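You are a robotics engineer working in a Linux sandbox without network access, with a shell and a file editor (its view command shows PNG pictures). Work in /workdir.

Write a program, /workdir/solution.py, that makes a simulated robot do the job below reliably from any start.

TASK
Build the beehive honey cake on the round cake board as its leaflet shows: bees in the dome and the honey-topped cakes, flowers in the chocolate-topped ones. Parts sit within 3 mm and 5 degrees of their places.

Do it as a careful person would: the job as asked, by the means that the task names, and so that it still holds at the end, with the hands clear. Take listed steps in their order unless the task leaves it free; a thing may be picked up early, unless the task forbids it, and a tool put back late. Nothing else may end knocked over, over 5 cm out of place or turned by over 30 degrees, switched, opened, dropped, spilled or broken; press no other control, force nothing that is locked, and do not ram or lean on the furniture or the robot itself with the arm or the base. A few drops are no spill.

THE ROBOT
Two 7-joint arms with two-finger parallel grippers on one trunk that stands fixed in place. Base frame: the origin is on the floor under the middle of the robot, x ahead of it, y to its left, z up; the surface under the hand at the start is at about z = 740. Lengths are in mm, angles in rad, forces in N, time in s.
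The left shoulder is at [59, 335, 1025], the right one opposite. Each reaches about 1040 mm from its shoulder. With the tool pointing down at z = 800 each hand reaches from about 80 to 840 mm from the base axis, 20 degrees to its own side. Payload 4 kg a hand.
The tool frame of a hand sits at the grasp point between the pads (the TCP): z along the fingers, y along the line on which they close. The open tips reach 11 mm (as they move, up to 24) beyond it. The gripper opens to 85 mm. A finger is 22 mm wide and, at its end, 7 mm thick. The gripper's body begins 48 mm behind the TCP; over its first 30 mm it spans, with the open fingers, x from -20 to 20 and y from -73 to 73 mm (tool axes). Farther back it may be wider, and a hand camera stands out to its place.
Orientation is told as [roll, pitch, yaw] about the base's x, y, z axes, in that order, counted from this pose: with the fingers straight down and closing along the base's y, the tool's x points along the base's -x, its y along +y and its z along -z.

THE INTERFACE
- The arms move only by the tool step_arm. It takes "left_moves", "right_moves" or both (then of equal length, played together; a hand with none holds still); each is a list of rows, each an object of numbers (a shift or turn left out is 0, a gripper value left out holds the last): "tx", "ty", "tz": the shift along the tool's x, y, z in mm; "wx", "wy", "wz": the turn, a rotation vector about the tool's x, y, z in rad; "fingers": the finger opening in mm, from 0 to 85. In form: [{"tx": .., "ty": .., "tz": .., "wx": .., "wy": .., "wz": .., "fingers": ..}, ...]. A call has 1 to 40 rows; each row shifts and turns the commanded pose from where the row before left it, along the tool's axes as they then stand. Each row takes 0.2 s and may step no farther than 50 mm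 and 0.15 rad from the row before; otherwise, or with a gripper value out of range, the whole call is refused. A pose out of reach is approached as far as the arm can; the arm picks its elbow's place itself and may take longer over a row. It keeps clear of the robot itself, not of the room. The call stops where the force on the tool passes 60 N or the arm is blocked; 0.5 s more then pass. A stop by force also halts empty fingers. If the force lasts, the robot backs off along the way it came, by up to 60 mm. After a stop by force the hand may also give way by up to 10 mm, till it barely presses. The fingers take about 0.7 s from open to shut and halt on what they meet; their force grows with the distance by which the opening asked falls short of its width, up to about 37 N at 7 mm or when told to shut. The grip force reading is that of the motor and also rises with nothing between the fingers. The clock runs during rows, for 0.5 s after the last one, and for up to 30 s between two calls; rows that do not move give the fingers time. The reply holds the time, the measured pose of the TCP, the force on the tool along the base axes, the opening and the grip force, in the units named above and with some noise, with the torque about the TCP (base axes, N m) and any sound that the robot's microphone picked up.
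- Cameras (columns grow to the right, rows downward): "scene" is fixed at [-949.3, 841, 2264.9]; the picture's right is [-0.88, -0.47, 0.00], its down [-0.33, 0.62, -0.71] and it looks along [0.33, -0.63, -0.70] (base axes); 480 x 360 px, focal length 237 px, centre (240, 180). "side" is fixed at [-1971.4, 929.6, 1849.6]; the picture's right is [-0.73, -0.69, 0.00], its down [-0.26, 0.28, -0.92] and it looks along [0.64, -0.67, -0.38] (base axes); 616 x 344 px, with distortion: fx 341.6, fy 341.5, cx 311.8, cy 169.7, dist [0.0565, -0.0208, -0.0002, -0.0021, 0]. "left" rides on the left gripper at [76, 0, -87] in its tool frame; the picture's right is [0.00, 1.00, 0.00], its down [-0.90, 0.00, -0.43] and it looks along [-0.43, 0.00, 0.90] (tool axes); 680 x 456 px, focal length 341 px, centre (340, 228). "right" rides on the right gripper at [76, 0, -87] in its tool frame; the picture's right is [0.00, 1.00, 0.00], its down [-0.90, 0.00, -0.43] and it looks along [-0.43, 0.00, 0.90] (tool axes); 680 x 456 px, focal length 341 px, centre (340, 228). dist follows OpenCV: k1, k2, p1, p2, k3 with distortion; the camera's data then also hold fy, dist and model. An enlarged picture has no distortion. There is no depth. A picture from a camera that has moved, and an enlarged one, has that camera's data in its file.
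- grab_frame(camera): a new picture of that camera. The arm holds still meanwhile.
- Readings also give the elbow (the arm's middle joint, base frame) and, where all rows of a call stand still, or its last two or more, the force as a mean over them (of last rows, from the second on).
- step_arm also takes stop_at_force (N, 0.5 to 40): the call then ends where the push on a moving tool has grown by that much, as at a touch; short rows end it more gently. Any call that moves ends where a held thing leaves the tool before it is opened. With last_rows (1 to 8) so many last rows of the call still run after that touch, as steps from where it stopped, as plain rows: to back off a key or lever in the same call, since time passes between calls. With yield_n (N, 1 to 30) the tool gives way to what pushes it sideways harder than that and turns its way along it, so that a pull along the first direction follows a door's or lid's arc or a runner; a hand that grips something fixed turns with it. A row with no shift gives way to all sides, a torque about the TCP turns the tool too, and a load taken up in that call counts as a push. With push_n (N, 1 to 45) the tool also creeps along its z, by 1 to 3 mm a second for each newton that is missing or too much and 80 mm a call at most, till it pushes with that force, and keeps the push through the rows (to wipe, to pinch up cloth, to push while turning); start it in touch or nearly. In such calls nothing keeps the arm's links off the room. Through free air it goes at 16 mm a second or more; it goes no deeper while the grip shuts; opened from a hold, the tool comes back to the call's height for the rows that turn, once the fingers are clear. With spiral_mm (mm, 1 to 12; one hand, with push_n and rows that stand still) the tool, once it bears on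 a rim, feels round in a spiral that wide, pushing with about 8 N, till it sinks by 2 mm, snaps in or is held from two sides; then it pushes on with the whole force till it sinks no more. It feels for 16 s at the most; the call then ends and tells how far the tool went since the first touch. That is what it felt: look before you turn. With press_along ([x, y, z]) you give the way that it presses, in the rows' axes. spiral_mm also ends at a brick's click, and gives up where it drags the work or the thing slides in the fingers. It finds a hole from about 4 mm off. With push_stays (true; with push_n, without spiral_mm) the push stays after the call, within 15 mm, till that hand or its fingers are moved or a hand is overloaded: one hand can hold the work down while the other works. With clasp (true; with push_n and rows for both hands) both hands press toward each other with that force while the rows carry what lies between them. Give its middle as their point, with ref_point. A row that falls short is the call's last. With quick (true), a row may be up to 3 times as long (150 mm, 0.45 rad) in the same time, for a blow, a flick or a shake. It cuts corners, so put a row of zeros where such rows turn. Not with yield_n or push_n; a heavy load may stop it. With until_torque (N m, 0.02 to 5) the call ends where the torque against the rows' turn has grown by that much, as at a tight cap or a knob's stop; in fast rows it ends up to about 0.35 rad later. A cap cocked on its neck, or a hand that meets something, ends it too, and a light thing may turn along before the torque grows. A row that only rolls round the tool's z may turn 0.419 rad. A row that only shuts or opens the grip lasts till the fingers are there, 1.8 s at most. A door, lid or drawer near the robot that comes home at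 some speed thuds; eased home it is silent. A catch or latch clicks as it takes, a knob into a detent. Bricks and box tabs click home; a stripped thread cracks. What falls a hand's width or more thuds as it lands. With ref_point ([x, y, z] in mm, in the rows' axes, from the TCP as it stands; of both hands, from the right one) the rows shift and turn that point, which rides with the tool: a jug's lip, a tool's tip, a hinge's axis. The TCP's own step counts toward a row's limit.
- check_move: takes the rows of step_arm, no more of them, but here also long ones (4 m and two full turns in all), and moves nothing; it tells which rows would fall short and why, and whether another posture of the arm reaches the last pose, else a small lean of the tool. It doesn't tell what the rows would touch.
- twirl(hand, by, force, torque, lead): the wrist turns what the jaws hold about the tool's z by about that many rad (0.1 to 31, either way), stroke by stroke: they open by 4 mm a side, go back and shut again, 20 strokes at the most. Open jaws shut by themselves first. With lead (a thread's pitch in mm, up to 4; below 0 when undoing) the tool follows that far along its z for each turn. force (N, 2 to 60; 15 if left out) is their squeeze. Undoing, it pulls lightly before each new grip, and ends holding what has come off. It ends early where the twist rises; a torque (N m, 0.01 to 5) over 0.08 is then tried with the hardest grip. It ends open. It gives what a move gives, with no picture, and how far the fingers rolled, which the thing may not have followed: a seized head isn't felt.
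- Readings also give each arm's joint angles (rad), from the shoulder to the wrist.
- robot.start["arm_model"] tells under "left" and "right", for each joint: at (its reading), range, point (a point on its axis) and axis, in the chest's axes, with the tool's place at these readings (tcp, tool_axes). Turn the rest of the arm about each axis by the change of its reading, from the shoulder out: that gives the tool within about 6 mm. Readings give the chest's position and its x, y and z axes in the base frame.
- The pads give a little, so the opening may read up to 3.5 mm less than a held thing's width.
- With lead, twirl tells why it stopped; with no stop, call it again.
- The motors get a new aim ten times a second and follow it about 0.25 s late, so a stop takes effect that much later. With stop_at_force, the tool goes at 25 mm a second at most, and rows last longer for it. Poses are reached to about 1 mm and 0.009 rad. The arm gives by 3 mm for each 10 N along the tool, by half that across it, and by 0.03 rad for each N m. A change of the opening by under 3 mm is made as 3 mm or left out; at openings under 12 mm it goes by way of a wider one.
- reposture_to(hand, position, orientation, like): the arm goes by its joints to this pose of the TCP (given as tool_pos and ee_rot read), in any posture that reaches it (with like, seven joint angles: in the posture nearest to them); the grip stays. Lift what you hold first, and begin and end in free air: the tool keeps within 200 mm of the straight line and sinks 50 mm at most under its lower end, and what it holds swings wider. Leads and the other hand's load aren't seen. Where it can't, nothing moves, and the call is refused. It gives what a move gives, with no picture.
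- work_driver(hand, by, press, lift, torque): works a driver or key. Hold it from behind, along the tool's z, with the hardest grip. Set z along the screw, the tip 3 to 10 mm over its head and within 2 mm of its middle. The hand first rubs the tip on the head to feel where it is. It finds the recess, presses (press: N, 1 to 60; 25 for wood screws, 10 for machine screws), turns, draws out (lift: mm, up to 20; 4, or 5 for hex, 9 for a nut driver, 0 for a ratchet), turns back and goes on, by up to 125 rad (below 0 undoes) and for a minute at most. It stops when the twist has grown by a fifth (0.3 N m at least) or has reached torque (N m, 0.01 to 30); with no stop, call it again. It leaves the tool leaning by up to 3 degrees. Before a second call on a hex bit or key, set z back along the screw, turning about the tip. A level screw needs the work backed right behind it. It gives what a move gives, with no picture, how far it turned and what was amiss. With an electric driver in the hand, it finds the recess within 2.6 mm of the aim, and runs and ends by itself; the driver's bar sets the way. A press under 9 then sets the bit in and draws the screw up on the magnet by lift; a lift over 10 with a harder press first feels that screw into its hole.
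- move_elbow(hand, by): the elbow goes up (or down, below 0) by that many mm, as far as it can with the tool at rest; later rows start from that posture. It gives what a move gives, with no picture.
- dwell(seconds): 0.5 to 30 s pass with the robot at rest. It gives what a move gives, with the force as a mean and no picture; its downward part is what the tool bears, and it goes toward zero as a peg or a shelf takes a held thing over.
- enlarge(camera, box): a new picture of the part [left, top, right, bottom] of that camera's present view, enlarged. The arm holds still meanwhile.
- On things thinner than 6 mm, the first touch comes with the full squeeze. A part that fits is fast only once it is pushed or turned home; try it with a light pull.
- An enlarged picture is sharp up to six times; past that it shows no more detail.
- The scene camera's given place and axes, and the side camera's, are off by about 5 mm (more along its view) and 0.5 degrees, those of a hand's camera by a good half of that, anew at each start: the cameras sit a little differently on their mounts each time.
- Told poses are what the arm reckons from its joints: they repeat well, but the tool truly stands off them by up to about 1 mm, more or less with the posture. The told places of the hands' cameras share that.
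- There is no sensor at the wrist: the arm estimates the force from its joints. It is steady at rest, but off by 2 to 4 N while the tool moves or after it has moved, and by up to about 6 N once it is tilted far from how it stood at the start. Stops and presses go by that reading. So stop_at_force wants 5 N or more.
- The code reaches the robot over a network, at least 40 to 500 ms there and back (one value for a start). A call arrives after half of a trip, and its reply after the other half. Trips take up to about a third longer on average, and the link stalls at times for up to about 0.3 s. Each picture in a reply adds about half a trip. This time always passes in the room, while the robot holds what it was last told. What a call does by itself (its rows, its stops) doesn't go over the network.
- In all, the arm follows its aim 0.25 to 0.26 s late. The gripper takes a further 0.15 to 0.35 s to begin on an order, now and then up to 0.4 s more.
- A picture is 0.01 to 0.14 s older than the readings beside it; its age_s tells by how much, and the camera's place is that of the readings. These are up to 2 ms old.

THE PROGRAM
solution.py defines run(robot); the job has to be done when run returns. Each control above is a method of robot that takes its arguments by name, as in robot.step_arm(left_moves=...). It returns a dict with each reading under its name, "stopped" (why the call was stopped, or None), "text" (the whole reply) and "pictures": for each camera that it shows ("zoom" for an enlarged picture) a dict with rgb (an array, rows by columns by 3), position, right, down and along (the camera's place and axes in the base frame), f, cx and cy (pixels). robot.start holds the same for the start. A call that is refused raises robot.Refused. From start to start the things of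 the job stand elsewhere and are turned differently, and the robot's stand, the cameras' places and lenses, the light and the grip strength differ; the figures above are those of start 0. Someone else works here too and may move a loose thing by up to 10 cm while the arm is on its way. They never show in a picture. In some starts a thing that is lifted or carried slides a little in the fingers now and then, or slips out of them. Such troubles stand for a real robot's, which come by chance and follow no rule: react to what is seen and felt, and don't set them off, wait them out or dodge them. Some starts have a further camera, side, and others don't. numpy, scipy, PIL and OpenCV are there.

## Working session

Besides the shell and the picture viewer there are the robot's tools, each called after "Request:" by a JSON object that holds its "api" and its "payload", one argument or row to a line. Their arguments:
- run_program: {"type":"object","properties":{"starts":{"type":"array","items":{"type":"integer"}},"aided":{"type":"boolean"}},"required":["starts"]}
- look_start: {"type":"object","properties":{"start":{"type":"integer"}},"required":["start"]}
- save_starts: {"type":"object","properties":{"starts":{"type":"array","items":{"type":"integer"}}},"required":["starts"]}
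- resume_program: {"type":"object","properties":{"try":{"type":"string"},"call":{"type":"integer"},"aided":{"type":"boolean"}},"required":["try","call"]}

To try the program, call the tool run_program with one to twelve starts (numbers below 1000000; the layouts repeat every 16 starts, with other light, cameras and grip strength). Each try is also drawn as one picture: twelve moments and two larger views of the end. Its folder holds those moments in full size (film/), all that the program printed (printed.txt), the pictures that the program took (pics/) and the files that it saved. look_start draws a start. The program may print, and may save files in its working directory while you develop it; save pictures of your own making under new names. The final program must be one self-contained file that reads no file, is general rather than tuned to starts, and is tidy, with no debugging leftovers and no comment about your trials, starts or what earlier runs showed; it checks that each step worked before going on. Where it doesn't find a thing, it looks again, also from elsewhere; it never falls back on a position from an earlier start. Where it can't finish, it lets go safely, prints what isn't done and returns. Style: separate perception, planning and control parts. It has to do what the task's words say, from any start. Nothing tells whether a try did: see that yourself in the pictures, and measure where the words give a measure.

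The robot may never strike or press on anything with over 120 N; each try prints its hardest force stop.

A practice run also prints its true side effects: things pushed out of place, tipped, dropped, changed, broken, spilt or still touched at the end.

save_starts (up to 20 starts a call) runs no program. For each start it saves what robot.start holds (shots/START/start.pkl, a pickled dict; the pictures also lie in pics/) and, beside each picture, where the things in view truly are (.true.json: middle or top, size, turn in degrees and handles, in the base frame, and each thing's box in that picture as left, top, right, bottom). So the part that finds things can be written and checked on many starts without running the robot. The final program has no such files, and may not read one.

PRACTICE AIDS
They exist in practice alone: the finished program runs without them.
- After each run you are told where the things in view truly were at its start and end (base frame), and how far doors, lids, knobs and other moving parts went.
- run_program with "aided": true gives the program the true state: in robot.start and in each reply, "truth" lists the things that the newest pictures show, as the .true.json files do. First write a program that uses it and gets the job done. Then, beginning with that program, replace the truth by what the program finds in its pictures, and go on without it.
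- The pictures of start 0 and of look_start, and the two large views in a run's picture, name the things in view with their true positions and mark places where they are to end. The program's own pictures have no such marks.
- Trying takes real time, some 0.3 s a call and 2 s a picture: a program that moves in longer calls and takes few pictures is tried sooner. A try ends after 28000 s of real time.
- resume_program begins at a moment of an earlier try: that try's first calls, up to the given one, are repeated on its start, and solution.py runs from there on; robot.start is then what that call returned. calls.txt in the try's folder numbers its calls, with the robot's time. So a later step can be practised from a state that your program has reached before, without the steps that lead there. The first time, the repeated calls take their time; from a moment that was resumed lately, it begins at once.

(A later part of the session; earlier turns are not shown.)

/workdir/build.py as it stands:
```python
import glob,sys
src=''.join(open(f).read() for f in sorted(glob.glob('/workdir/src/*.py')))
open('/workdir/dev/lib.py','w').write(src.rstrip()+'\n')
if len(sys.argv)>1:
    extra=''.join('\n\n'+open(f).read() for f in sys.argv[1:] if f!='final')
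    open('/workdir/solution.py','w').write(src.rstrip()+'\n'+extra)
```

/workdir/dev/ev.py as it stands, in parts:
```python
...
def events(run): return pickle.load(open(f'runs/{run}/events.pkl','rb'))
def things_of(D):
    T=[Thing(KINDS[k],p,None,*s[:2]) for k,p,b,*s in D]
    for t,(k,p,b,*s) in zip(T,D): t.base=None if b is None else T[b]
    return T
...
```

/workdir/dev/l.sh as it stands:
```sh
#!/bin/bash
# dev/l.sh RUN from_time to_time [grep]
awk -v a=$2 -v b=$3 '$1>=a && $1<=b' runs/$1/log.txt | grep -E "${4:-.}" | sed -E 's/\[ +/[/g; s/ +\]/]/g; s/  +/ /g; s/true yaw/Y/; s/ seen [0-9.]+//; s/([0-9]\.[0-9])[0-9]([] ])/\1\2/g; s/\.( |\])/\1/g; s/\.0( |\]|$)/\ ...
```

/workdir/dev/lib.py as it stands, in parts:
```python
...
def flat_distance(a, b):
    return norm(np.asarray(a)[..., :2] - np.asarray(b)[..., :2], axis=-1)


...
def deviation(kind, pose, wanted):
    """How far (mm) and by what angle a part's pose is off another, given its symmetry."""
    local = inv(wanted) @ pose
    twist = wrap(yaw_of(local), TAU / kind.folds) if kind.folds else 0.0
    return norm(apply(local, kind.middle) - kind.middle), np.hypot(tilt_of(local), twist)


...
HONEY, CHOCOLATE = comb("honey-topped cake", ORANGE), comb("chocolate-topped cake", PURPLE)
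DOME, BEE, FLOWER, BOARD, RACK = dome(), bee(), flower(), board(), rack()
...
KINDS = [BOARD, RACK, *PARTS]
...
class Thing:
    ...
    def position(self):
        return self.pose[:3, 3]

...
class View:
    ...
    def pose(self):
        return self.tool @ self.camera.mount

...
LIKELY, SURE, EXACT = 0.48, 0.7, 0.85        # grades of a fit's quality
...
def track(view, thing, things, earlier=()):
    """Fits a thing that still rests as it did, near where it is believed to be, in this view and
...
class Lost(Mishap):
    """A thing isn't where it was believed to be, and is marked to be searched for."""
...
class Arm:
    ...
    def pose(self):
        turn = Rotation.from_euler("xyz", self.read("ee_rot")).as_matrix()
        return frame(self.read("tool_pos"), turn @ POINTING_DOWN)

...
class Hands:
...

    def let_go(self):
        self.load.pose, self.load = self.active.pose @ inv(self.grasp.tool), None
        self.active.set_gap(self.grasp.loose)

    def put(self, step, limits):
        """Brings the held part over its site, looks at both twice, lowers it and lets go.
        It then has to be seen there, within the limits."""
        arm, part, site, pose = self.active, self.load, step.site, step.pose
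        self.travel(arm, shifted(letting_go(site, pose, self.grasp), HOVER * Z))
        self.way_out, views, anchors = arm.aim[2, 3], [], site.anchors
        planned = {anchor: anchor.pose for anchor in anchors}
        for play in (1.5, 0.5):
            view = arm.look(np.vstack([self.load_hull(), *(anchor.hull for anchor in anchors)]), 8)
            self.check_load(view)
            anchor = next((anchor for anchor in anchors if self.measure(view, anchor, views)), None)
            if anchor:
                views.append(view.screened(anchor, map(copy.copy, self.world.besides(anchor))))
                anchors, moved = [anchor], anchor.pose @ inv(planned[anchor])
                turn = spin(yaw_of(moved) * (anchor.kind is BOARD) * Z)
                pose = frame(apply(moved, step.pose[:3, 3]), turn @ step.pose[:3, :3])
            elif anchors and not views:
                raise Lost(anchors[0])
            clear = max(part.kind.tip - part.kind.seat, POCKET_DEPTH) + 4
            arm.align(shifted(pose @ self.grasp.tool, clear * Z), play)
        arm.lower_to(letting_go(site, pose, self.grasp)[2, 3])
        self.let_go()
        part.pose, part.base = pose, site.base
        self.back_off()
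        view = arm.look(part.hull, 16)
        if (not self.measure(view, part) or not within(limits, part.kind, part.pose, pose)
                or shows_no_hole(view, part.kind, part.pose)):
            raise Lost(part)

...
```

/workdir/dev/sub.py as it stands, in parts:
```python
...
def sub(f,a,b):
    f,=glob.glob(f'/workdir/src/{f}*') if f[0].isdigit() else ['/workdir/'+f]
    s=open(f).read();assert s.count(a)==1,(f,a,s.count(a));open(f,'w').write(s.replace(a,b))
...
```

View /workdir/view/a.png

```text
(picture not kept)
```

```bash
cd /workdir && dev/l.sh 037_start233 222 340 | cut -c1-200; grep -n '' runs/037_start233/calls.txt | sed -n 148,182p | cut -c1-200
```

```text
 222 c124 p58 widest pl [655.2 149.7 776] yaw -14.9 tilt 0 q 1 d [-0 -0.3 0] 
 222 c124 CHECK widest plain layer 0.3/0 True
 222 c124 FILL 1 widest plain layer True
 222 c124 PLAN wide layer [855 495 740] 0s left cost 1.6 w17.1 lean 20 az 15 cam^ > goal lean 20 az 30 cam^
 227 c126 p59 wide laye [854.5 495.1 740] yaw -0 tilt 0 q 1 d [-0.3 0.1 0] 
 229 c128 p60 wide laye [854.4 495 740] yaw -0 tilt 0 q 1 d [-0 -0.1 0] 
 232 c129 lowered off [-1 -0.3 -0.3] F [-1.2 0.2 1.4] gap 8.1 grip 0
 233 c130 gap asked 21.1 is 21.2 force 0.1
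 236 c132 p61 held q 1 d [-0.1 0.2 -0.3] turn [-0 -0.1 -0] 
 240 c134 p62 held q 1 d [0.3 0.1 -0.2] turn [-0.1 1.1 -0.1] 
 240 c134 p62 board [655.7 150.1 766] yaw -89.9 tilt 0 q 0.8 d [0.5 0.1 0] 
 242 c136 p63 held q 1 d [-0.2 -0.1 -0.1] turn [0.1 -0.4 0] 
 242 c136 p63 board [655.6 150.1 766] yaw -89.9 tilt 0 q 0.9 d [-0.1 0 0] 
 246 c138 lowered off [0.2 -0.2 -0] F [-1.4 0.2 1.5] gap 21.2 grip 0.1
 248 c139 gap asked 8.1 is 7.5 force 0
 250 c141 p64 wide laye [655.9 149.9 792] yaw 15.1 tilt 0 q 1 d [0.3 -0.2 0] 
 250 c141 CHECK wide layer 0.4/0 True
 250 c141 FILL 2 wide layer True
 250 c141 PLAN medium layer [431 342 740] 0s left cost 0.7 w17 lean 0 az 0 cam- > goal lean 0 az -15 cam-
 254 c143 p65 medium la [430.2 342.7 740] yaw 0 tilt 0 q 1 d [-0.5 0.6 0] 
 256 c145 p66 medium la [430.2 342.7 740] yaw 0 tilt 0 q 1 d [0 -0 0] 
 259 c146 lowered off [-0.5 -0.5 0.2] F [-0.2 0.8 0.7] gap 7.2 grip 0.1
 260 c147 gap asked 21 is 20.8 force 0.1
 263 c149 p67 held q 1 d [0.3 -0 0.3] turn [0 0.1 -0] 
 266 c151 p68 held q 0.9 d [0.1 0 -0.1] turn [-0 0.1 -0] 
 266 c151 p68 board [655.7 150 766] yaw -89.9 tilt 0 q 0.9 d [0.1 -0.1 0] 
 268 c153 p69 held q 0.9 d [0 -0 -0.1] turn [0.1 0.1 -0] 
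 268 c153 p69 board [655.6 149.9 766] yaw -89.9 tilt 0 q 0.9 d [-0.1 -0.1 0] 
 271 c154 lowered off [0.2 -0 -0] F [-1.9 1.1 0] gap 20.8 grip 0.1
 272 c155 gap asked 8 is 8.1 force 0
 274 c157 p70 medium la [656.5 144.3 808] yaw -14.9 tilt 0 q 1 d [0.9 -5.7 0] 
 274 c157 MISHAP the medium layer isn't where it was
 280 c161 p71 medium la [656.8 144.2 808] yaw -14.9 tilt 0 q 1 d [0.3 -0.1 0] 
 280 c161 STUDY p71 0s medium la [657 144 808] [656.7 144 808] yaw -14.9 tilt 0 q 0.9 
 280 c161 CHECK medium layer 6.1/0 False
 280 c161 PLAN medium layer [657 144 808] 0s left cost 0.1 w17 lean 0 az -45 cam- > goal lean 0 az -15 cam-
 283 c163 p73 medium la [656.1 143.6 808] yaw -14.9 tilt 0 q 1 d [-0.6 -0.4 0] 
 286 c165 p74 medium la [656.2 143.7 808] yaw -14.9 tilt 0 q 1 d [0.1 0.1 0] 
 288 c166 lowered off [0.1 -0.1 -0.1] F [0.6 0.8 1.3] gap 7.5 grip 0.1
 290 c167 gap asked 21 is 20.8 force 0.1
 292 c169 p75 held q 0.9 d [0.4 -0.1 0.2] turn [0.1 0.3 -0] 
 294 c171 p76 held q 0.9 d [0 0.1 -0] turn [-0.2 -0 0] 
 294 c171 p76 board [655.7 149.8 766] yaw -89.9 tilt 0 q 0.9 d [0.1 -0.2 0] 
 296 c173 p77 held q 1 d [-0.1 0 0] turn [-0.1 -0 0] 
 296 c173 p77 board [655.4 149.8 766] yaw -89.9 tilt 0 q 0.8 d [-0.2 0.1 0] 
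 301 c175 lowered off [-0.1 0 -0] F [-0.5 0.9 -0.8] gap 20.8 grip 0
 302 c176 gap asked 8 is 13.7 force 0
 304 c178 p78 medium la [655.3 149.8 808] yaw 15.1 tilt 0 q 1 d [-0.2 -0.1 0] 
 304 c178 CHECK medium layer 0.2/0 True
 304 c178 FILL 3 medium layer True
 304 c178 PLAN narrow layer [792 -358 740] 0s right cost 0.6 w74 lean 26 az -45 cam^ > goal lean 26 az 30 cam^
 313 c181 p79 narrow la [792.1 -358.2 740] yaw -0 tilt 0 q 1 d [-0.2 -0.5 0] 
 316 c183 p80 narrow la [792 -358.2 740] yaw -0 tilt 0 q 1 d [-0.1 -0 0] 
 319 c184 lowered off [0.2 -0.8 0] F [-0.7 -1.2 1.8] gap 82.4 grip 0.1
 320 c185 gap asked 68.3 is 69.2 force 2.3
 327 c188 p81 held q 0.9 d [0.2 0.1 0.2] turn [-0.2 -0.1 -0.1] 
 327 c188 p81 board [655.3 150.2 766] yaw -90.1 tilt 0 q 0.8 d [-0.1 0.3 0] 
 329 c190 p82 held q 1 d [-0.1 -0 0.1] turn [0 -0.1 0] 
 329 c190 p82 board [655.2 150.1 766] yaw -90.1 tilt 0 q 0.8 d [-0.1 -0 0] 
 332 c191 lowered off [-0 -0.2 0.2] F [1.7 -1.2 2] gap 68.8 grip 1.8
 333 c192 gap asked 82 is 82.8 force 0.1
 335 c194 p83 narrow la [655.4 150.4 824] yaw 74.9 tilt 0 q 1 d [0.2 0.3 0] 
 335 c194 CHECK narrow layer 0.4/0 True
 335 c194 FILL 4 narrow layer True
 335 c194 PLAN solid layer [807 -146 740] 0s right cost 0.6 w58 lean 26 az -15 cam^ > goal lean 26 az 45 cam^
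 339 c196 p84 solid lay [806.2 -146.9 740] yaw 0 tilt 0 q 1 d [-0.4 -0.5 0] 
148:148 262.6 s step_arm
149:149 262.9 s enlarge
150:150 266.0 s step_arm
151:151 266.3 s enlarge
152:152 268.4 s step_arm
153:153 268.7 s enlarge
154:154 270.9 s step_arm
155:155 272.0 s step_arm
156:156 274.1 s step_arm
157:157 274.4 s enlarge
158:158 276.8 s step_arm
159:159 277.1 s enlarge
160:160 280.4 s step_arm
161:161 280.7 s enlarge
162:162 283.2 s step_arm
163:163 283.4 s enlarge
164:164 285.5 s step_arm
165:165 285.7 s enlarge
166:166 288.0 s step_arm
167:167 289.7 s step_arm
168:168 291.9 s step_arm
169:169 292.1 s enlarge
170:170 294.2 s step_arm
171:171 294.4 s enlarge
172:172 296.5 s step_arm
173:173 296.8 s enlarge
174:174 298.4 s step_arm
175:175 300.6 s step_arm
176:176 302.0 s step_arm
177:177 304.1 s step_arm
178:178 304.3 s enlarge
179:179 309.1 s step_arm
180:180 313.4 s step_arm
181:181 313.7 s enlarge
182:182 315.5 s step_arm
```

```bash
cd /workdir && export OMP_NUM_THREADS=1 && RAW=1 python3 -m dev.ev 037_start233 3 64 70 74 76 78 83; cat src/40_control.py
```

```text
# ======================================================================================
# Control
# ======================================================================================

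TOUCH = 7.0                  # force at which a careful move stops
LEAST_GRIP = 0.5             # grip force below which nothing is between the fingers
SPREAD = 4.0                 # how far the fingers open beyond the width of a hole that they hold
LAST_STEPS = np.array([6.1, 3.05, 0])    # the fingers make no shorter ones


class Mishap(Exception):
    """Something did not go as planned; the job looks again and plans anew."""


class Lost(Mishap):
    """A thing isn't where it was believed to be, and is marked to be searched for."""

    def __init__(self, thing):
        super().__init__(f"the {thing.kind.name} isn't where it was")
        thing.lost = True


class Arm:
    """One arm with its gripper and camera. Both arms share one dict of the latest readings."""

    def __init__(self, robot, side, readings):
        self.robot, self.side, self.readings = robot, side, readings
        chest = frame(readings["chest position"], np.array(readings["chest axes"]).T)
        self.linkage = Linkage(readings["arm_model"][side], chest)
        self.home = self.linkage.forward(self.linkage.home)[0]
        self.aim = self.pose
        self.camera = Camera(robot.grab_frame(camera=side)["pictures"][side], self.pose)

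    def read(self, name):
        return np.array(self.readings[f"{self.side}_{name}"], float)

    @property
    def pose(self):
        turn = Rotation.from_euler("xyz", self.read("ee_rot")).as_matrix()
        return frame(self.read("tool_pos"), turn @ POINTING_DOWN)

    @property
    def joints(self):
        return self.read("joint angles")

    @property
    def gap(self):
        return float(self.read("finger_gap"))

    @property
    def pinching(self):
        return self.read("grip_force") > LEAST_GRIP

    @property
    def at_home(self):
        return norm(self.aim[:3, 3] - self.home[:3, 3]) < 20

    def call(self, control, **arguments):
        try:
            reply = getattr(self.robot, control)(**arguments)
        except self.robot.Refused as refusal:
            self.aim = self.pose
            raise Mishap(f"a move was refused: {refusal}") from refusal
        self.readings.update(reply)
        if reply["stopped"] or "commanded pose is now" in reply["text"]:
            self.aim = self.pose
            raise Mishap((reply["stopped"] or "the arm fell short").split(";")[0])

    def follow(self, poses, gap=None, **options):
        """Moves through the poses, one a row, and lets the arm come to rest. Rows are relative,
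        so the aim is then drawn half way to where the arm is; the next move makes up for that."""
        rows = []
        for pose in poses:
            step, self.aim = inv(self.aim) @ pose, pose
            rows.append(dict(zip(("tx", "ty", "tz", "wx", "wy", "wz"),
                                 map(float, (*step[:3, 3], *spin_vector(step))))))
        rows += [{}, {}]
        if gap is not None:
            rows[0]["fingers"] = float(min(gap, FULL_GAP))
        for first in range(0, len(rows), 40):
            self.call("step_arm", **{f"{self.side}_moves": rows[first:first + 40]}, **options)
        self.aim = shifted(self.aim, self.offset(self.aim) / 2)

    def offset(self, goal):
        """How the fingertips stand off their place at that pose."""
        return apply(self.pose, fingertip(0) * Z) - apply(goal, fingertip(0) * Z)

    def move(self, goal, stride=12.0):
        self.follow(glide(self.aim, goal, stride))

    def align(self, goal, within):
        """Creeps up to a pose nearby until the fingertips are that close to it sideways."""
        for _ in range(3):
            if (norm(self.offset(goal)[:2]) > within or abs(self.offset(goal)[2]) > 2
                    or norm(spin_vector(inv(goal) @ self.aim)) > 0.01):
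                self.move(goal)

    def lower_to(self, z):
        """Goes straight down, the last stretch slowly, and stops at any touch."""
        goal = shifted(self.aim, (z - self.aim[2, 3]) * Z)
        near = shifted(goal, min(6, self.aim[2, 3] - z) * Z)
        self.follow(glide(self.aim, near, 3.5) + glide(near, goal, 2.1), stop_at_force=TOUCH)

    def rise(self, height):
        near = shifted(self.aim, 8 * Z)
        self.follow(glide(self.aim, near, 4.1) + glide(near, shifted(self.aim, height * Z), 15))

    def set_gap(self, *gaps):
        """Goes through these openings, and to the last one again if the call is cut short."""
        rows = [{"fingers": float(np.clip(gap, 0, FULL_GAP))} for gap in gaps]
        for asked in (rows, rows[-1:]):
            with suppress(Mishap):
                return self.call("step_arm", **{f"{self.side}_moves": asked})

    def spread(self, width):
        """Opens in short steps, so as to meet the wall of a hole gently, and presses on it."""
        self.set_gap(*(width + SPREAD - LAST_STEPS))

    def pinch(self, gaps, force):
        """Closes in short steps to one of these openings after another, until the grip has
        that force. Tells whether something is held."""
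        for gap in gaps:
            self.set_gap(*(gap + LAST_STEPS))
            if self.read("grip_force") > force:
                break
        return self.pinching

    def go_home(self):
        """Goes by the joints to the resting posture; the hand has to be in free air."""
        if abs(self.joints - self.linkage.home).max() > 0.3 or not self.at_home:
            angles = Rotation.from_matrix(self.home[:3, :3] @ POINTING_DOWN).as_euler("xyz")
            self.call("reposture_to", hand=self.side, position=self.home[:3, 3].tolist(),
                      orientation=angles.tolist(), like=self.linkage.home.tolist())
            self.aim = self.home

    def look(self, points=None, margin=12.0):
        """A new view: the whole picture, or the part that shows these points."""
        if points is None:
            picture = self.robot.grab_frame(camera=self.side)["pictures"][self.side]
        else:
            box = self.camera.box_around(self.pose, points, margin)
            picture = self.robot.enlarge(camera=self.side, box=box)["pictures"]["zoom"]
        return View(picture, self.camera, self.pose, self.gap)

    def look_at_pads(self):
        return [self.look(apply(self.pose, pad.vertices), 5) for pad in pad_shape(self.gap).pieces]
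```

View /workdir/view/a.png

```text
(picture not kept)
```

```bash
cd /workdir && export OMP_NUM_THREADS=1 && RAW=1 python3 -m dev.ev 037_start233 3 68 69 77; cat src/32_world.py; sed -n 1,400p src/34_steps.py | grep -n 'def \|^class '
```

```text
def placed(poses, balls):
    """Balls given in a moving frame, at these poses of it."""
    poses = np.asarray(poses)
    centres = balls[..., :3] @ poses[..., :3, :3].swapaxes(-1, -2) + poses[..., None, :3, 3]
    return np.concatenate([centres, np.broadcast_to(balls[..., 3:], centres[..., :1].shape)], -1)


def headroom(balls):
    """How high over the table each set of balls is."""
    return (balls[..., 2] - balls[..., 3]).min(-1) - TABLE


class World:
    """What stands on the table: the things of the kit, and pillars round everything else."""

    AMPLE = 30.0             # more room than this is not told apart

    def __init__(self):
        self.things, self.furnishings = [], np.empty((0, 3))
        self.set_clutter([])

    def set_clutter(self, tops):
        cells = [(x, y, z) for x, y, top in tops for z in np.arange(top, TABLE - CELL / 2, -CELL)]
        self.tops, self.clutter = np.reshape(tops, (-1, 3)), cKDTree(np.reshape(cells, (-1, 3)))
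        if not self.furnishings.size:
            self.furnishings = self.tops

    def is_furnished(self, point):
        """Whether something other than the kit has stood at a point from the first."""
        return (flat_distance(self.furnishings, point) < 20).any()

    def all_of(self, kind):
        return [thing for thing in self.things if thing.kind is kind]

    def lacks(self, kind):
        return len(self.all_of(kind)) < kind.count

    def resting_on(self, base):
        return [thing for thing in self.things if thing.base is base]

    def besides(self, thing):
        return [other for other in self.things if other is not thing]

    def under(self, thing):
        """The highest thing that lies beneath this one's middle; None for the table."""
        middle = apply(thing.pose, thing.kind.middle)
        below = [other for other in self.besides(thing)
                 if other.top[2] < middle[2] and not self.bears(thing, other)
                 and other.kind.shape.distance(other.pose, (*middle[:2], other.top[2] - 10)) < 0]
        return max(below, key=lambda other: other.top[2], default=None)

    def bears(self, base, thing):
        return thing.base is not None and (thing.base is base or self.bears(base, thing.base))

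    def taking_up(self, part, site):
        """The other things that lie where the part is to go."""
        return [thing for thing in self.resting_on(site.base) if thing is not part
                and flat_distance(thing.position, site.poses[0][:3, 3])
                < thing.kind.radius + part.kind.radius + 4]

    def neighbours(self, part):
        """The parts that may be in a hand's way to this one: the loose ones, then the cakes
        round the hive; the nearest first."""
        apart = {other: flat_distance(other.position, part.position) - other.kind.radius
                 for other in self.besides(part)
                 if other.kind in ((HONEY, CHOCOLATE) if other.base else PARTS)}
        near = [other for other in apart
                if apart[other] < part.kind.radius + (30 if other.base else 70)]
        return sorted(near, key=lambda other: (other.base is not None, apart[other]))

    def forget(self, thing):
        for load in self.resting_on(thing):
            self.forget(load)
        self.things.remove(thing)

    def correct(self, thing, pose):
        """Takes a new measurement of a thing; what it carries goes along."""
        for load in self.resting_on(thing):
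            self.correct(load, pose @ inv(thing.pose) @ load.pose)
        thing.pose = pose

    def room(self, balls, without=()):
        """The least room that each set of balls has; the table doesn't count."""
        if balls.size > 80_000:
            return np.concatenate([self.room(half, without) for half in np.array_split(balls, 2)])
        points, radii = balls[..., :3].reshape(-1, 3), balls[..., 3].ravel()
        apart = self.clutter.query(points, distance_upper_bound=radii.max(initial=0) + 40)[0]
        apart -= CELL / 3
        for thing in self.things:
            if thing not in without:
                low, high, pad = thing.hull.min(0), thing.hull.max(0), radii[:, None] + self.AMPLE
                near = ((points > low - pad) & (points < high + pad)).all(1)
                apart[near] = np.minimum(apart[near],
                                         thing.kind.shape.distance(thing.pose, points[near]))
        return np.minimum(apart - radii, self.AMPLE).reshape(balls.shape[:-1]).min(-1)

    def room_around(self, part):
        return self.room(np.r_[part.position, 20][None], [part, part.base])

    def free_spots(self, part, count):
        """Roomy points of the table, well apart, as near as may be to where both arms reach."""
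        points = corners(range(380, 701, 20), range(-400, 461, 20), (TABLE,))
        balls = np.c_[points + 10 * Z, np.full(len(points), part.kind.radius + 25)]
        room, spots = self.room(balls[:, None], [part]), []
        for index in np.argsort(flat_distance(points, (520, 0)) - 15 * room):
            if room[index] > 0 and all(norm(points[index] - spot) > 140 for spot in spots):
                spots.append(points[index])
        return spots[:count]


def ways(start, goal, stride=35.0):
    """Paths from one tool pose to another that go up, across and down; low ones come first."""
    middle = (start[:3, 3] + goal[:3, 3]) / 2
    detours = itertools.product((0, 35, 70, 110, 160, 220, 290), (0, 120, 240))
    for rise, back in sorted(detours, key=lambda detour: detour[0] + detour[1] / 2):
        cruise = min(start[2, 3], goal[2, 3]) + rise
        first, last = (shifted(pose, max(0, cruise - pose[2, 3]) * Z) for pose in (start, goal))
        via = np.r_[middle[0] - back, middle[1], (first[2, 3] + last[2, 3]) / 2]
        up = glide(start, first, stride) + [first] if cruise > start[2, 3] else []
        down = [last] + glide(last, goal, stride) if cruise > goal[2, 3] else []
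        for across in sorted((glide(first, last, stride, turns, via) for turns in (0, 1, -1)),
                             key=len)[:2]:
            yield up + across + down


def route(world, linkage, joints, start, goal, balls, without=(), margin=0.05):
    """A free path that the arm can follow, and the joint angles at its end; or None."""
    ends = placed([start, goal], balls)
    at_ends = np.minimum(world.room(ends, without), headroom(ends)) - 2
    if at_ends[1] < -2:
        return None
    for path in ways(start, goal):
        swept = placed(path, balls)
        away = flat_distance(swept[:, None, 0], ends[:, 0])
        needed = np.minimum(20, (at_ends + 0.2 * away).min(1))
        if (np.minimum(world.room(swept, without), headroom(swept)) >= needed).all():
            end = linkage.follow(joints, path, margin)
            if end is not None:
                return path, end
    return None


def viewpoints(world, arm, target, eyes):
    """Tool poses that show the target from one of the eyes, as (cost, pose); the best first."""
    forward = unit((target - arm.linkage.shoulder) * (1, 1, 0))
    turns = [spin(lean * np.cross(forward, Z)) @ spin(yaw * Z) @ POINTING_DOWN
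             for lean in (-0.2, 0, 0.3, 0.6, 0.85) for yaw in around(16)]
    tools = np.array([frame(eye - turn @ arm.camera.mount[:3, 3], turn)
                      for eye in eyes for turn in turns])
    right, down, along = (inv(tools @ arm.camera.mount) @ np.r_[target, 1]).T[:3]
    aside = np.maximum(abs(right) / 0.7, abs(down + 0.25 * along) / 0.25) / np.maximum(along, 1)
    balls = placed(tools, np.vstack([hand_balls(arm.gap), pad_balls(0)]))
    free = (aside < 1) & (np.minimum(world.room(balls), headroom(balls)) > 22)
    costs = np.where(free, arm.linkage.strain(tools) + aside, np.inf)
    costs += np.repeat(np.arange(len(eyes)), len(turns)) * 0.3
    return [(costs[i], tools[i]) for i in np.argsort(costs)[:6] if costs[i] < np.inf]


18:class Site:
28:    def floor(self):
32:    def lie(self):
37:def hole_site(kind, cake, yaws, cost=0.0):
43:def goal_site(place, board):
51:def holder_sites(world, part):
59:def table_lies(part):
62:    def lie(turn, lift=0.0):
78:def table_sites(world, part):
84:def closing_along(axis, lean):
89:def pinch_on(cloud, axis, origin):
98:def pinches(kind, pose, count):
116:def inner_grasps(kind):
128:def spares_stick(kind, grasp):
135:def outer_grasps(kind, pose, floor, count=10):
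158:def makeshift_grasps(topper):
183:def grasps_of(kind, pose, floor):
188:def efforts(world, arms, part, site, grasps):
213:def first_holds(world, arms, part):
227:def ranked_steps(world, arms, part, goals, stops, holds):
253:def laden_balls(kind, grasp):
259:def letting_go(site, pose, grasp):
265:def workable(world, part, step, held):
279:def plan_step(world, arms, part, goals, grip=None, made=(), failed=()):
283:    def cost(step):
302:def misplacement(place, board):
```

View /workdir/view/a.png

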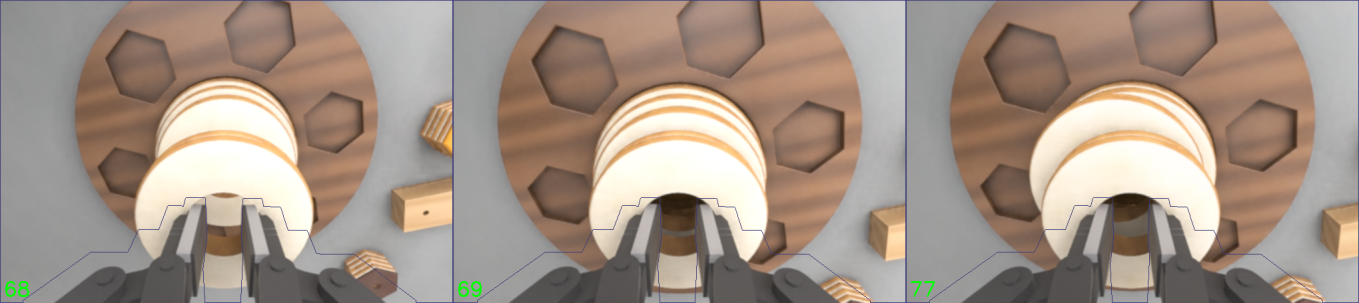

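```bash
cd /workdir && sed -n 1,58p src/34_steps.py; sed -n 296,320p src/34_steps.py; cat dev/rec.py | head -70; grep -n 'SURE\b.*=\|^LIKELY\|^EXACT\|EXACT.*=' src/*.py | head; grep -n 'def within' -A8 src/*.py; grep -n 'def screened' -A22 src/20_vision.py
```

```text
LEANS = np.array([0, 15, 26, 35, 42, 48, 55, 62]) * DEGREE
FINGER_PLAY = 4.0            # room between an open finger and the part
PAD_LIFT = 1.4               # least height of the pads over what the part rests on
HOVER = 50.0                 # height from which the hand comes straight down
STEP_COST = 3.0              # what one more transfer counts for against awkwardness

# Holds inside a ring: the tool's lean, where its tip is (off the ring's axis, over its foot), and
# where a finger's back meets the wall (off the closing line, behind the finger's face).
RING_HOLDS = [(0, (0, 9.5), (11, 7)), (20, (3.5, 5.8), (8, 13)), (26, (6.5, 7.8), (8, 13)),
              (35, (9, 8.8), (6, 13))]

Pinch = namedtuple("Pinch", "centre axis width spread cost")
Grasp = namedtuple("Grasp", "tool width loose cost")    # the openings in touch and clear of it
Step = namedtuple("Step", "arm grasp site pose cost")


@dataclass(eq=False)
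class Site:
    """Poses in which a part can rest at one spot, measured from the first of the anchors that
    is in view. A topper may be let go that high over its seat, to slide down its hole."""
    poses: list
    base: Thing = None
    anchors: tuple = ()
    drop: float = 0.0
    cost: float = 0.0

    @property
    def floor(self):
        return TABLE if self.base is None else self.base.top[2]

    @property
    def lie(self):
        """Which way is up here, in the part's frame."""
        return tuple(self.poses[0][2, :3].round(1).tolist())


def hole_site(kind, cake, yaws, cost=0.0):
    poses = [level(cake.top + kind.seat * Z, yaw) for yaw in yaws]
    drop = 2 if cake.kind is DOME else kind.tip - kind.seat - 6
    return Site(poses, cake, (cake,), drop, cost)


def goal_site(place, board):
    yaws = yaw_of(board.pose) + place.kind.yaws
    if place.kind.tip:
        return hole_site(place.kind, place.below.part, yaws)
    anchors = (board, place.below.part) if place.below else (board,)
    return Site([level(apply(board.pose, place.point), yaw) for yaw in yaws], anchors[-1], anchors)


def holder_sites(world, part):
    """The holes of the placed cakes in which a topper can stand to be taken anew."""
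    own = HONEY if part.kind is BEE else CHOCOLATE
    return [hole_site(part.kind, cake, around(24), 2.0 * (cake.kind is not own))
            for cake in world.all_of(HONEY) + world.all_of(CHOCOLATE)
            if part.kind.tip and cake.base and set(world.resting_on(cake)) <= {part}]


        best = next((step for step in steps if workable(world, part, step, grip is not None)), best)
        if best and cost(best) < enough * (STEP_COST + 1):
            break
    return best


def misplacement(place, board):
    """How far (mm) and by what angle a place's part is off it; a topper, off its cake's hole."""
    return deviation(place.kind, place.part.pose, goal_site(place, board).poses[0])


import pickle,time
np.set_printoptions(precision=2,suppress=True,linewidth=200)
class Recorder:
    def __init__(s,robot):
        s.robot=robot;s.start=robot.start;s.Refused=robot.Refused;s.last={k:v for k,v in robot.start.items() if k not in('pictures','arm_model')};s.n=0;s.calls=0;s.truth=robot.start.get('truth')
    def __getattr__(s,name):
        def call(**k):
            r=getattr(s.robot,name)(**k);s.calls+=1
            if r.get('pictures'):
                s.truth=r.get('truth');pic=dict(list(r['pictures'].values())[0]);pic['png']=cv2.imencode('.png',pic.pop('rgb'))[1]
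                pickle.dump(dict(pic=pic,side=k['camera'],r=s.last,truth=s.truth,call=s.calls),open('p%03d.pkl'%s.n,'wb'));s.n+=1
            elif 'time' in r: s.last={k:v for k,v in r.items() if k!='pictures'}
            return r
        return call
def fs(f): return '%s yaw %.1f tilt %.1f q %.2f seen %.2f'%(f.pose[:3,3],np.degrees(yaw_of(f.pose)),np.degrees(tilt_of(f.pose)),f.quality,f.seen)
src/25_detect.py:1:LIKELY, SURE, EXACT = 0.48, 0.7, 0.85        # grades of a fit's quality
src/10_kit.py:175:def within(limits, kind, pose, wanted):
src/10_kit.py-176-    return np.less(deviation(kind, pose, wanted), limits).all()
src/10_kit.py-177-
src/10_kit.py-178-
src/10_kit.py-179-def upended(kind, pose):
src/10_kit.py-180-    """The pose of a cake with its top and its bottom exchanged."""
src/10_kit.py-181-    return pose @ frame(kind.height * Z, spin(TAU / 2 * Y))
src/10_kit.py-182-
src/10_kit.py-183-
96:    def screened(self, subject, things):
97-        """This view, knowing that the other things may hide parts of the subject."""
98-        sight = unit(subject.position - self.eye)
99-        return self.changed(screens=[
100-            thing for thing in things if thing is not subject
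101-            and norm(np.cross(thing.position - self.eye, sight))
102-            < thing.kind.shape.reach + subject.kind.shape.reach])
103-
104-    def project(self, points):
105-        local = apply(inv(self.pose), points)
106-        return local[..., :2] / np.maximum(local[..., 2:], 1) * self.focal + self.centre
107-
108-    def rays(self, pixels):
109-        flat = (np.asarray(pixels, float) - self.centre) / self.focal
110-        return unit(np.concatenate([flat, np.ones_like(flat[..., :1])], -1) @ self.pose[:3, :3].T)
111-
112-    def at_height(self, points, z):
113-        """The points moved along their lines of sight to a height."""
114-        rays = points - self.eye
115-        return self.eye + rays * (z - self.eye[2]) / rays[..., 2:]
116-
117-    def pixel_size(self, points):
118-        return np.maximum((points - self.eye) @ self.pose[:3, 2], 1) / self.focal
```

```bash
cd /workdir && export OMP_NUM_THREADS=1 && cat > dev/basechk.py <<'EOF'
from dev.v import *
from dev.ev import events, things_of
for run in sys.argv[1:]:
    R=Run(run);E=events(run);held={};out=[]
    for e in E:
        if e['ev']=='held': held[e['pic']]=e
        if e['ev']=='track' and e['i'] is not None and e['pic'] in held:
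            T=things_of(e['things']);t=T[e['i']];k=KINDS[held[e['pic']]['kind']]
            if t.kind is BOARD and not k.tip and k not in (HONEY,CHOCOLATE):
                st=[x for x in T if x.base is not None and flat_distance(x.position,t.position)<20]
                if not st: continue
                b=max(st,key=lambda x:x.position[2]);f=track(R[e['pic']],b,T)
                out.append('%s%d:%s'%(b.kind.name[:5],e['pic'],'NONE' if not f else '%.1f/q%.2f'%(deviation(b.kind,f.pose,b.pose)[0],f.quality)))
    print(run,' '.join(out),flush=True)
EOF
python3 build.py dev/rec.py dev/log.py >/dev/null; python3 -m dev.basechk 037_start233 037_start224 037_start226 037_start231 037_start234 037_start235 033_start214 033_start213 033_start216 033_start212
```

```text
037_start233 doorw56:0.2/q0.88 doorw57:0.8/q0.96 wides62:NONE wides63:0.5/q0.85 wide 68:0.2/q1.00 wide 69:0.3/q0.97 wide 76:9.9/q1.00 wide 77:10.7/q0.50 mediu81:NONE mediu82:0.4/q1.00 narro86:0.4/q1.00 narro87:0.5/q1.00 solid91:0.3/q1.00 solid92:0.5/q1.00 doorw297:0.4/q1.00 doorw298:0.8/q0.92 wides303:0.1/q1.00 wides304:0.2/q0.97 wide 309:0.3/q0.97 wide 310:0.4/q0.94 mediu314:0.8/q1.00 mediu315:0.7/q1.00 narro319:0.1/q1.00 narro320:0.6/q1.00 solid324:0.0/q0.89 solid325:0.2/q1.00
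037_start224 doorw54:0.2/q0.96 doorw55:0.6/q0.92 wides60:NONE wides61:0.6/q0.90 wide 66:0.3/q1.00 wide 67:0.2/q1.00 mediu71:1.1/q1.00 mediu72:0.5/q1.00 narro76:0.3/q1.00 narro77:0.3/q0.95 solid81:0.1/q1.00 solid82:0.6/q1.00
037_start226 doorw56:0.8/q1.00 doorw57:0.8/q0.92 wides62:NONE wides63:1.0/q0.82 wide 68:0.2/q0.97 wide 69:0.3/q0.97 mediu73:0.5/q1.00 mediu74:0.5/q1.00 narro78:0.4/q0.99 narro79:0.4/q1.00 solid83:0.4/q0.91 solid84:0.3/q1.00
037_start231 doorw55:0.6/q0.87 doorw56:0.9/q0.92 wides61:NONE wides62:0.5/q0.86 wide 67:0.4/q1.00 wide 68:0.3/q1.00 mediu72:NONE mediu73:0.8/q1.00 narro77:0.7/q1.00 narro78:0.6/q1.00 solid82:0.8/q1.00 solid83:0.4/q1.00
037_start234 doorw56:0.5/q0.91 doorw57:0.6/q0.88 wides62:NONE wides63:1.1/q0.86 wide 68:0.2/q1.00 wide 69:0.6/q0.97 mediu80:0.2/q1.00 mediu81:0.1/q1.00 narro85:0.2/q1.00 narro86:0.3/q1.00 solid91:0.2/q1.00 solid92:0.4/q1.00
037_start235 doorw53:0.6/q0.91 doorw54:0.5/q0.92 wides59:0.2/q1.00 wides60:0.2/q0.97 wide 65:NONE wide 66:0.5/q0.89 mediu70:NONE mediu71:0.2/q1.00 narro75:0.1/q1.00 narro76:0.5/q1.00 solid80:0.3/q1.00 solid81:0.5/q1.00 solid83:0.2/q1.00 solid84:0.2/q1.00
033_start214 doorw56:0.5/q0.92 doorw57:0.6/q0.96 wides62:NONE wides63:0.4/q0.52 wide 68:0.2/q1.00 wide 69:0.4/q1.00 mediu79:0.3/q1.00 mediu80:0.4/q1.00 narro84:0.3/q1.00 narro85:0.5/q1.00 solid89:0.2/q1.00 solid90:0.6/q0.91
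033_start213 doorw60:0.3/q1.00 doorw61:0.3/q0.96 wides66:NONE wides67:0.8/q0.73 wide 72:0.2/q0.97 wide 73:0.8/q0.97 mediu77:NONE mediu86:2.0/q1.00 mediu87:0.3/q1.00 narro91:2.0/q1.00 narro92:0.1/q1.00 solid97:0.2/q1.00 solid98:0.4/q0.88
033_start216 doorw56:0.1/q1.00 doorw57:0.4/q1.00 wides62:0.2/q0.96 wides63:0.4/q1.00 wide 68:0.4/q0.97 wide 69:0.4/q0.97 mediu73:NONE mediu74:1.4/q0.95 narro78:0.5/q1.00 narro79:0.3/q1.00 solid83:0.8/q0.95 solid84:0.3/q1.00
033_start212 doorw56:0.8/q0.91 doorw57:1.0/q0.88 wides62:0.2/q0.96 wides63:0.4/q1.00 wide 68:0.2/q1.00 wide 69:0.4/q0.94 mediu74:NONE mediu82:NONE mediu83:0.7/q1.00 narro87:0.4/q1.00 narro88:0.1/q1.00 solid92:0.6/q1.00 solid93:0.7/q1.00
```

```bash
cd /workdir && export OMP_NUM_THREADS=1 && cat dev/sub.py; cat > /tmp/e.py <<'EOF'
from dev.sub import *
sub('44', '''    def let_go(self):
''', '''    def check_unmoved(self, view, thing):
        """Makes sure that the view doesn't plainly show a thing to have been pushed aside."""
        fit = track(view, thing, self.world.things)
        if fit and fit.quality > EXACT and flat_distance(fit.pose[:3, 3], thing.position) > 3.5:
            raise Lost(thing)

    def let_go(self):
''')
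sub('44', '''                raise Lost(anchors[0])
''', '''                raise Lost(anchors[0])
            for layer in site.anchors[1:]:
                self.check_unmoved(view, layer)
''')
EOF
PYTHONPATH=. python3 /tmp/e.py && python3 build.py dev/rec.py dev/log.py && cat dev/mocks.sh && cat dev/log.py && cat build.py
```

```text
import glob
def sub(f,a,b):
    f,=glob.glob(f'/workdir/src/{f}*') if f[0].isdigit() else ['/workdir/'+f]
    s=open(f).read();assert s.count(a)==1,(f,a,s.count(a));open(f,'w').write(s.replace(a,b))
def between(f,a,z,b):
    f,=glob.glob(f'/workdir/src/{f}*') if f[0].isdigit() else ['/workdir/'+f]
    s=open(f).read();assert s.count(a)==1,(f,a,s.count(a));i=s.index(a);j=s.index(z,i+1) if z else len(s);open(f,'w').write(s[:i]+b+s[j:])
#!/bin/bash
# dev/mocks.sh seed pdrop pmove RUN...
export OMP_NUM_THREADS=1 OPENBLAS_NUM_THREADS=1; s=$1;a=$2;b=$3;shift 3
printf '%s\n' "$@" | xargs -P2 -I{} sh -c "python3 -m dev.mock {} $s $a $b > /tmp/m_{}.txt 2>&1"
for r in "$@"; do grep -v -E "isn't where|left the tool" /tmp/m_$r.txt | tail -${N:-8} | sed -E 's/\[ +/[/g; s/  +/ /g; s/\.( |\])/\1/g'; done
# development instrumentation: records pictures and prints what the job believes
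import sys,traceback
NAME={'round cake board':BOARD,'doorway cake layer':DOORWAY,'widest plain cake layer':LAYERS[1],'wide cake layer':LAYERS[2],'medium cake layer':LAYERS[3],'narrow cake layer':LAYERS[4],'solid cake layer':LAYERS[5],'glazed cake dome':DOME,'honey-topped comb cake':HONEY,'chocolate-topped comb cake':CHOCOLATE,'sugar bee':BEE,'sugar flower':FLOWER}
G={};EV=[];LOG=open('log.txt','w')
def say(*a): print('%4.0f c%d'%(G['r'].last['time'],G['r'].calls),*a,file=LOG,flush=True)
def mid(kind,pose):
    h=kind.shape.cloud;return apply(pose,(h.min(0)+h.max(0))/2)
def vs(kind,pose):
    T=G['r'].truth;T=T['things'] if isinstance(T,dict) else T
    c=[u for u in T or [] if NAME.get(u['name']) is kind]
    if not c: return ''
    u=min(c,key=lambda u:norm(u['centre']-mid(kind,pose)));return 'ERR %s true yaw %s tilt %s foot %s'%((mid(kind,pose)-u['centre']).round(1),u['yaw'],u['tilt'],u['foot_top_z'][0])
def desc(T): return 'lean %.0f az %.0f cam%s'%(np.degrees(np.arccos(-T[2,2].round(6))),np.degrees(np.arctan2(T[1,2],T[0,2])) if T[2,2]>-.999 else np.degrees(np.arctan2(T[1,0],T[0,0])),'^' if T[2,0]>.05 else 'v' if T[2,0]<-.05 else '-')
def dump(things): return [(KINDS.index(t.kind),t.pose,things.index(t.base) if t.base in things else None,t.studied,t.lost) for t in things]
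def after(owner,name,fn):
    old=owner[name] if isinstance(owner,dict) else getattr(owner,name)
    def new(*a,**k):
        t0=time.process_time();r=old(*a,**k);G['dt']=time.process_time()-t0;fn(r,*a,**k);return r
    if isinstance(owner,dict): owner[name]=new
    else: setattr(owner,name,new)
def _track(r,view,thing,things,earlier=()):
    EV.append(dict(ev='track',pic=view.i,things=dump(things),i=things.index(thing) if thing in things else None,earlier=[v.i for v in earlier],fit=r and tuple(r)))
    say('  p%d'%view.i,thing.kind.name[:9],'NONE' if r is None else fs(r)+' d %s '%(r.pose[:3,3]-thing.position).round(1),vs(thing.kind,thing.pose if r is None else r.pose))
def _held(r,view,kind,held,*a,**k):
    EV.append(dict(ev='held',pic=view.i,kind=KINDS.index(kind),held=held,fit=r and r.pose));q=r and 'q %.2f'%r.quality;r=r and r.pose
    say('  p%d'%view.i,'held',q,'NONE' if r is None else 'd %s turn %s'%((r[:3,3]-held[:3,3]).round(1),np.degrees(spin_vector(r@inv(held))).round(1)),vs(kind,view.tool@(held if r is None else r)))
def _plan(st,world,arms,part,goals,grip=None,*a):
    say('PLAN',part.kind.name,part.position.round(),'%.0fs'%G['dt'],st and '%s cost %.1f w%.1f %s > %s %s'%(st.arm.side,st.cost,st.grasp.width,'HELD' if grip else desc(part.pose@st.grasp.tool),'goal' if st.site in goals else 'hold' if st.site.base else 'table',desc(st.pose@st.grasp.tool)))
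    if not grip: checkpoint()
def checkpoint():
    j=G['job'];T=j.world.things
    pickle.dump(dict(things=dump(T),cells=np.array(j.world.clutter.data),parts=[T.index(p.part) if p.part in T else None for p in j.places],cams={a.side:(a.camera.mount,a.camera.cast) for a in j.hands.arms},active=j.hands.active.side),open('ck%d.pkl'%G['r'].calls,'wb'))
def _look(v,arm,*a,**k): v.i=G['r'].n-1
after(globals(),'track',_track);after(globals(),'track_held',_held);after(globals(),'plan_step',_plan);after(Arm,'look',_look)
after(globals(),'detect',lambda r,views,kinds,*a:say('detect p%d %.0fs'%(views[-1].i,G['dt']),[(t.kind.name[:9],t.position.round().tolist()) for t in r] if len(kinds)<5 else ('missing',[k.name for k in KINDS for _ in range(k.count-sum(t.kind is k for t in [*r,*a[0]]))])))
after(globals(),'fit_pads',lambda f,*a:say('cal %.2f'%f.quality))
after(Arm,'set_gap',lambda r,a,*g:say('  gap asked %.1f is %.1f force %.1f'%(g[-1],a.gap,a.read('grip_force'))))
after(Arm,'lower_to',lambda r,a,z,*k:say('  lowered off',np.r_[a.offset(G['goal'])[:2],a.pose[2,3]-z].round(1),'F',a.read('wrist_force'),'gap %.1f grip %.1f'%(a.gap,a.read('grip_force'))))
after(Arm,'align',lambda r,a,g,p:G.update(goal=g))
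after(Job,'find_doorway',lambda r,j,t:say('door yaw %.1f'%np.degrees(yaw_of(t.pose)),vs(t.kind,t.pose)))
def mis(j,p):
    if p.part not in j.world.things or not j.board: return '-'
    r=misplacement(p,j.board);return '%.1f/%.1f'%(r[0],np.degrees(r[1]))
after(Job,'is_filled',lambda r,j,p,*l:l and p.part and p.part.base and l[0] is AIMED_AT and say('CHECK',p.kind.name,mis(j,p),r))
after(Job,'inspect',lambda r,j:say('INSPECT',*[mis(j,p)+'' if j.is_filled(p) else '!'+mis(j,p) for p in j.places]))
after(Job,'fill',lambda r,j,p:say('FILL',j.places.index(p),p.kind.name,r))
after(globals(),'examine',lambda f,V,t,*a:say('STUDY p%d %.0fs'%(V[0].i,G['dt']),t.kind.name[:9],t.position.round(),'NONE' if not f else fs(f),vs(t.kind,f.pose if f else t.pose)))
after(Hands,'lay_down',lambda r,h:say('LAID DOWN'))
after(Mishap,'__init__',lambda r,s,*a:say('MISHAP',*a))
def _job(r,j,robot):
    G['job']=j;S=globals().get('STATE')
    if S:
        S=pickle.loads(S);T=j.world.things=[Thing(KINDS[k],p,None,*s[:2]) for k,p,b,*s in S['things']];j.world.set_clutter(S['cells'][np.unique(S['cells'][:,:2],axis=0,return_index=True)[1]])
        for t,(k,p,b,*s) in zip(T,S['things']): t.base=None if b is None else T[b]
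        for p,i in zip(j.places,S['parts']): p.part=None if i is None else T[i]
        for a in j.hands.arms:
            a.camera.mount,a.camera.cast=S['cams'][a.side]
            if a.side==S['active']: j.hands.active=a
        j.wake=lambda:None
after(Job,'__init__',_job)
_run=run
def run(robot):
    G['r']=Recorder(robot)
    try: _run(G['r'])
    except Exception: traceback.print_exc(file=LOG);print(traceback.format_exc()[-400:])
    finally:
        pickle.dump(EV,open('events.pkl','wb'));pickle.dump({a.side:a.camera.mount for a in G['job'].hands.arms},open('mounts.pkl','wb'));checkpoint();say('END cpu %.0f'%time.process_time())
import glob,sys
src=''.join(open(f).read() for f in sorted(glob.glob('/workdir/src/*.py')))
open('/workdir/dev/lib.py','w').write(src.rstrip()+'\n')
if len(sys.argv)>1:
    extra=''.join('\n\n'+open(f).read() for f in sys.argv[1:] if f!='final')
    open('/workdir/solution.py','w').write(src.rstrip()+'\n'+extra)
```

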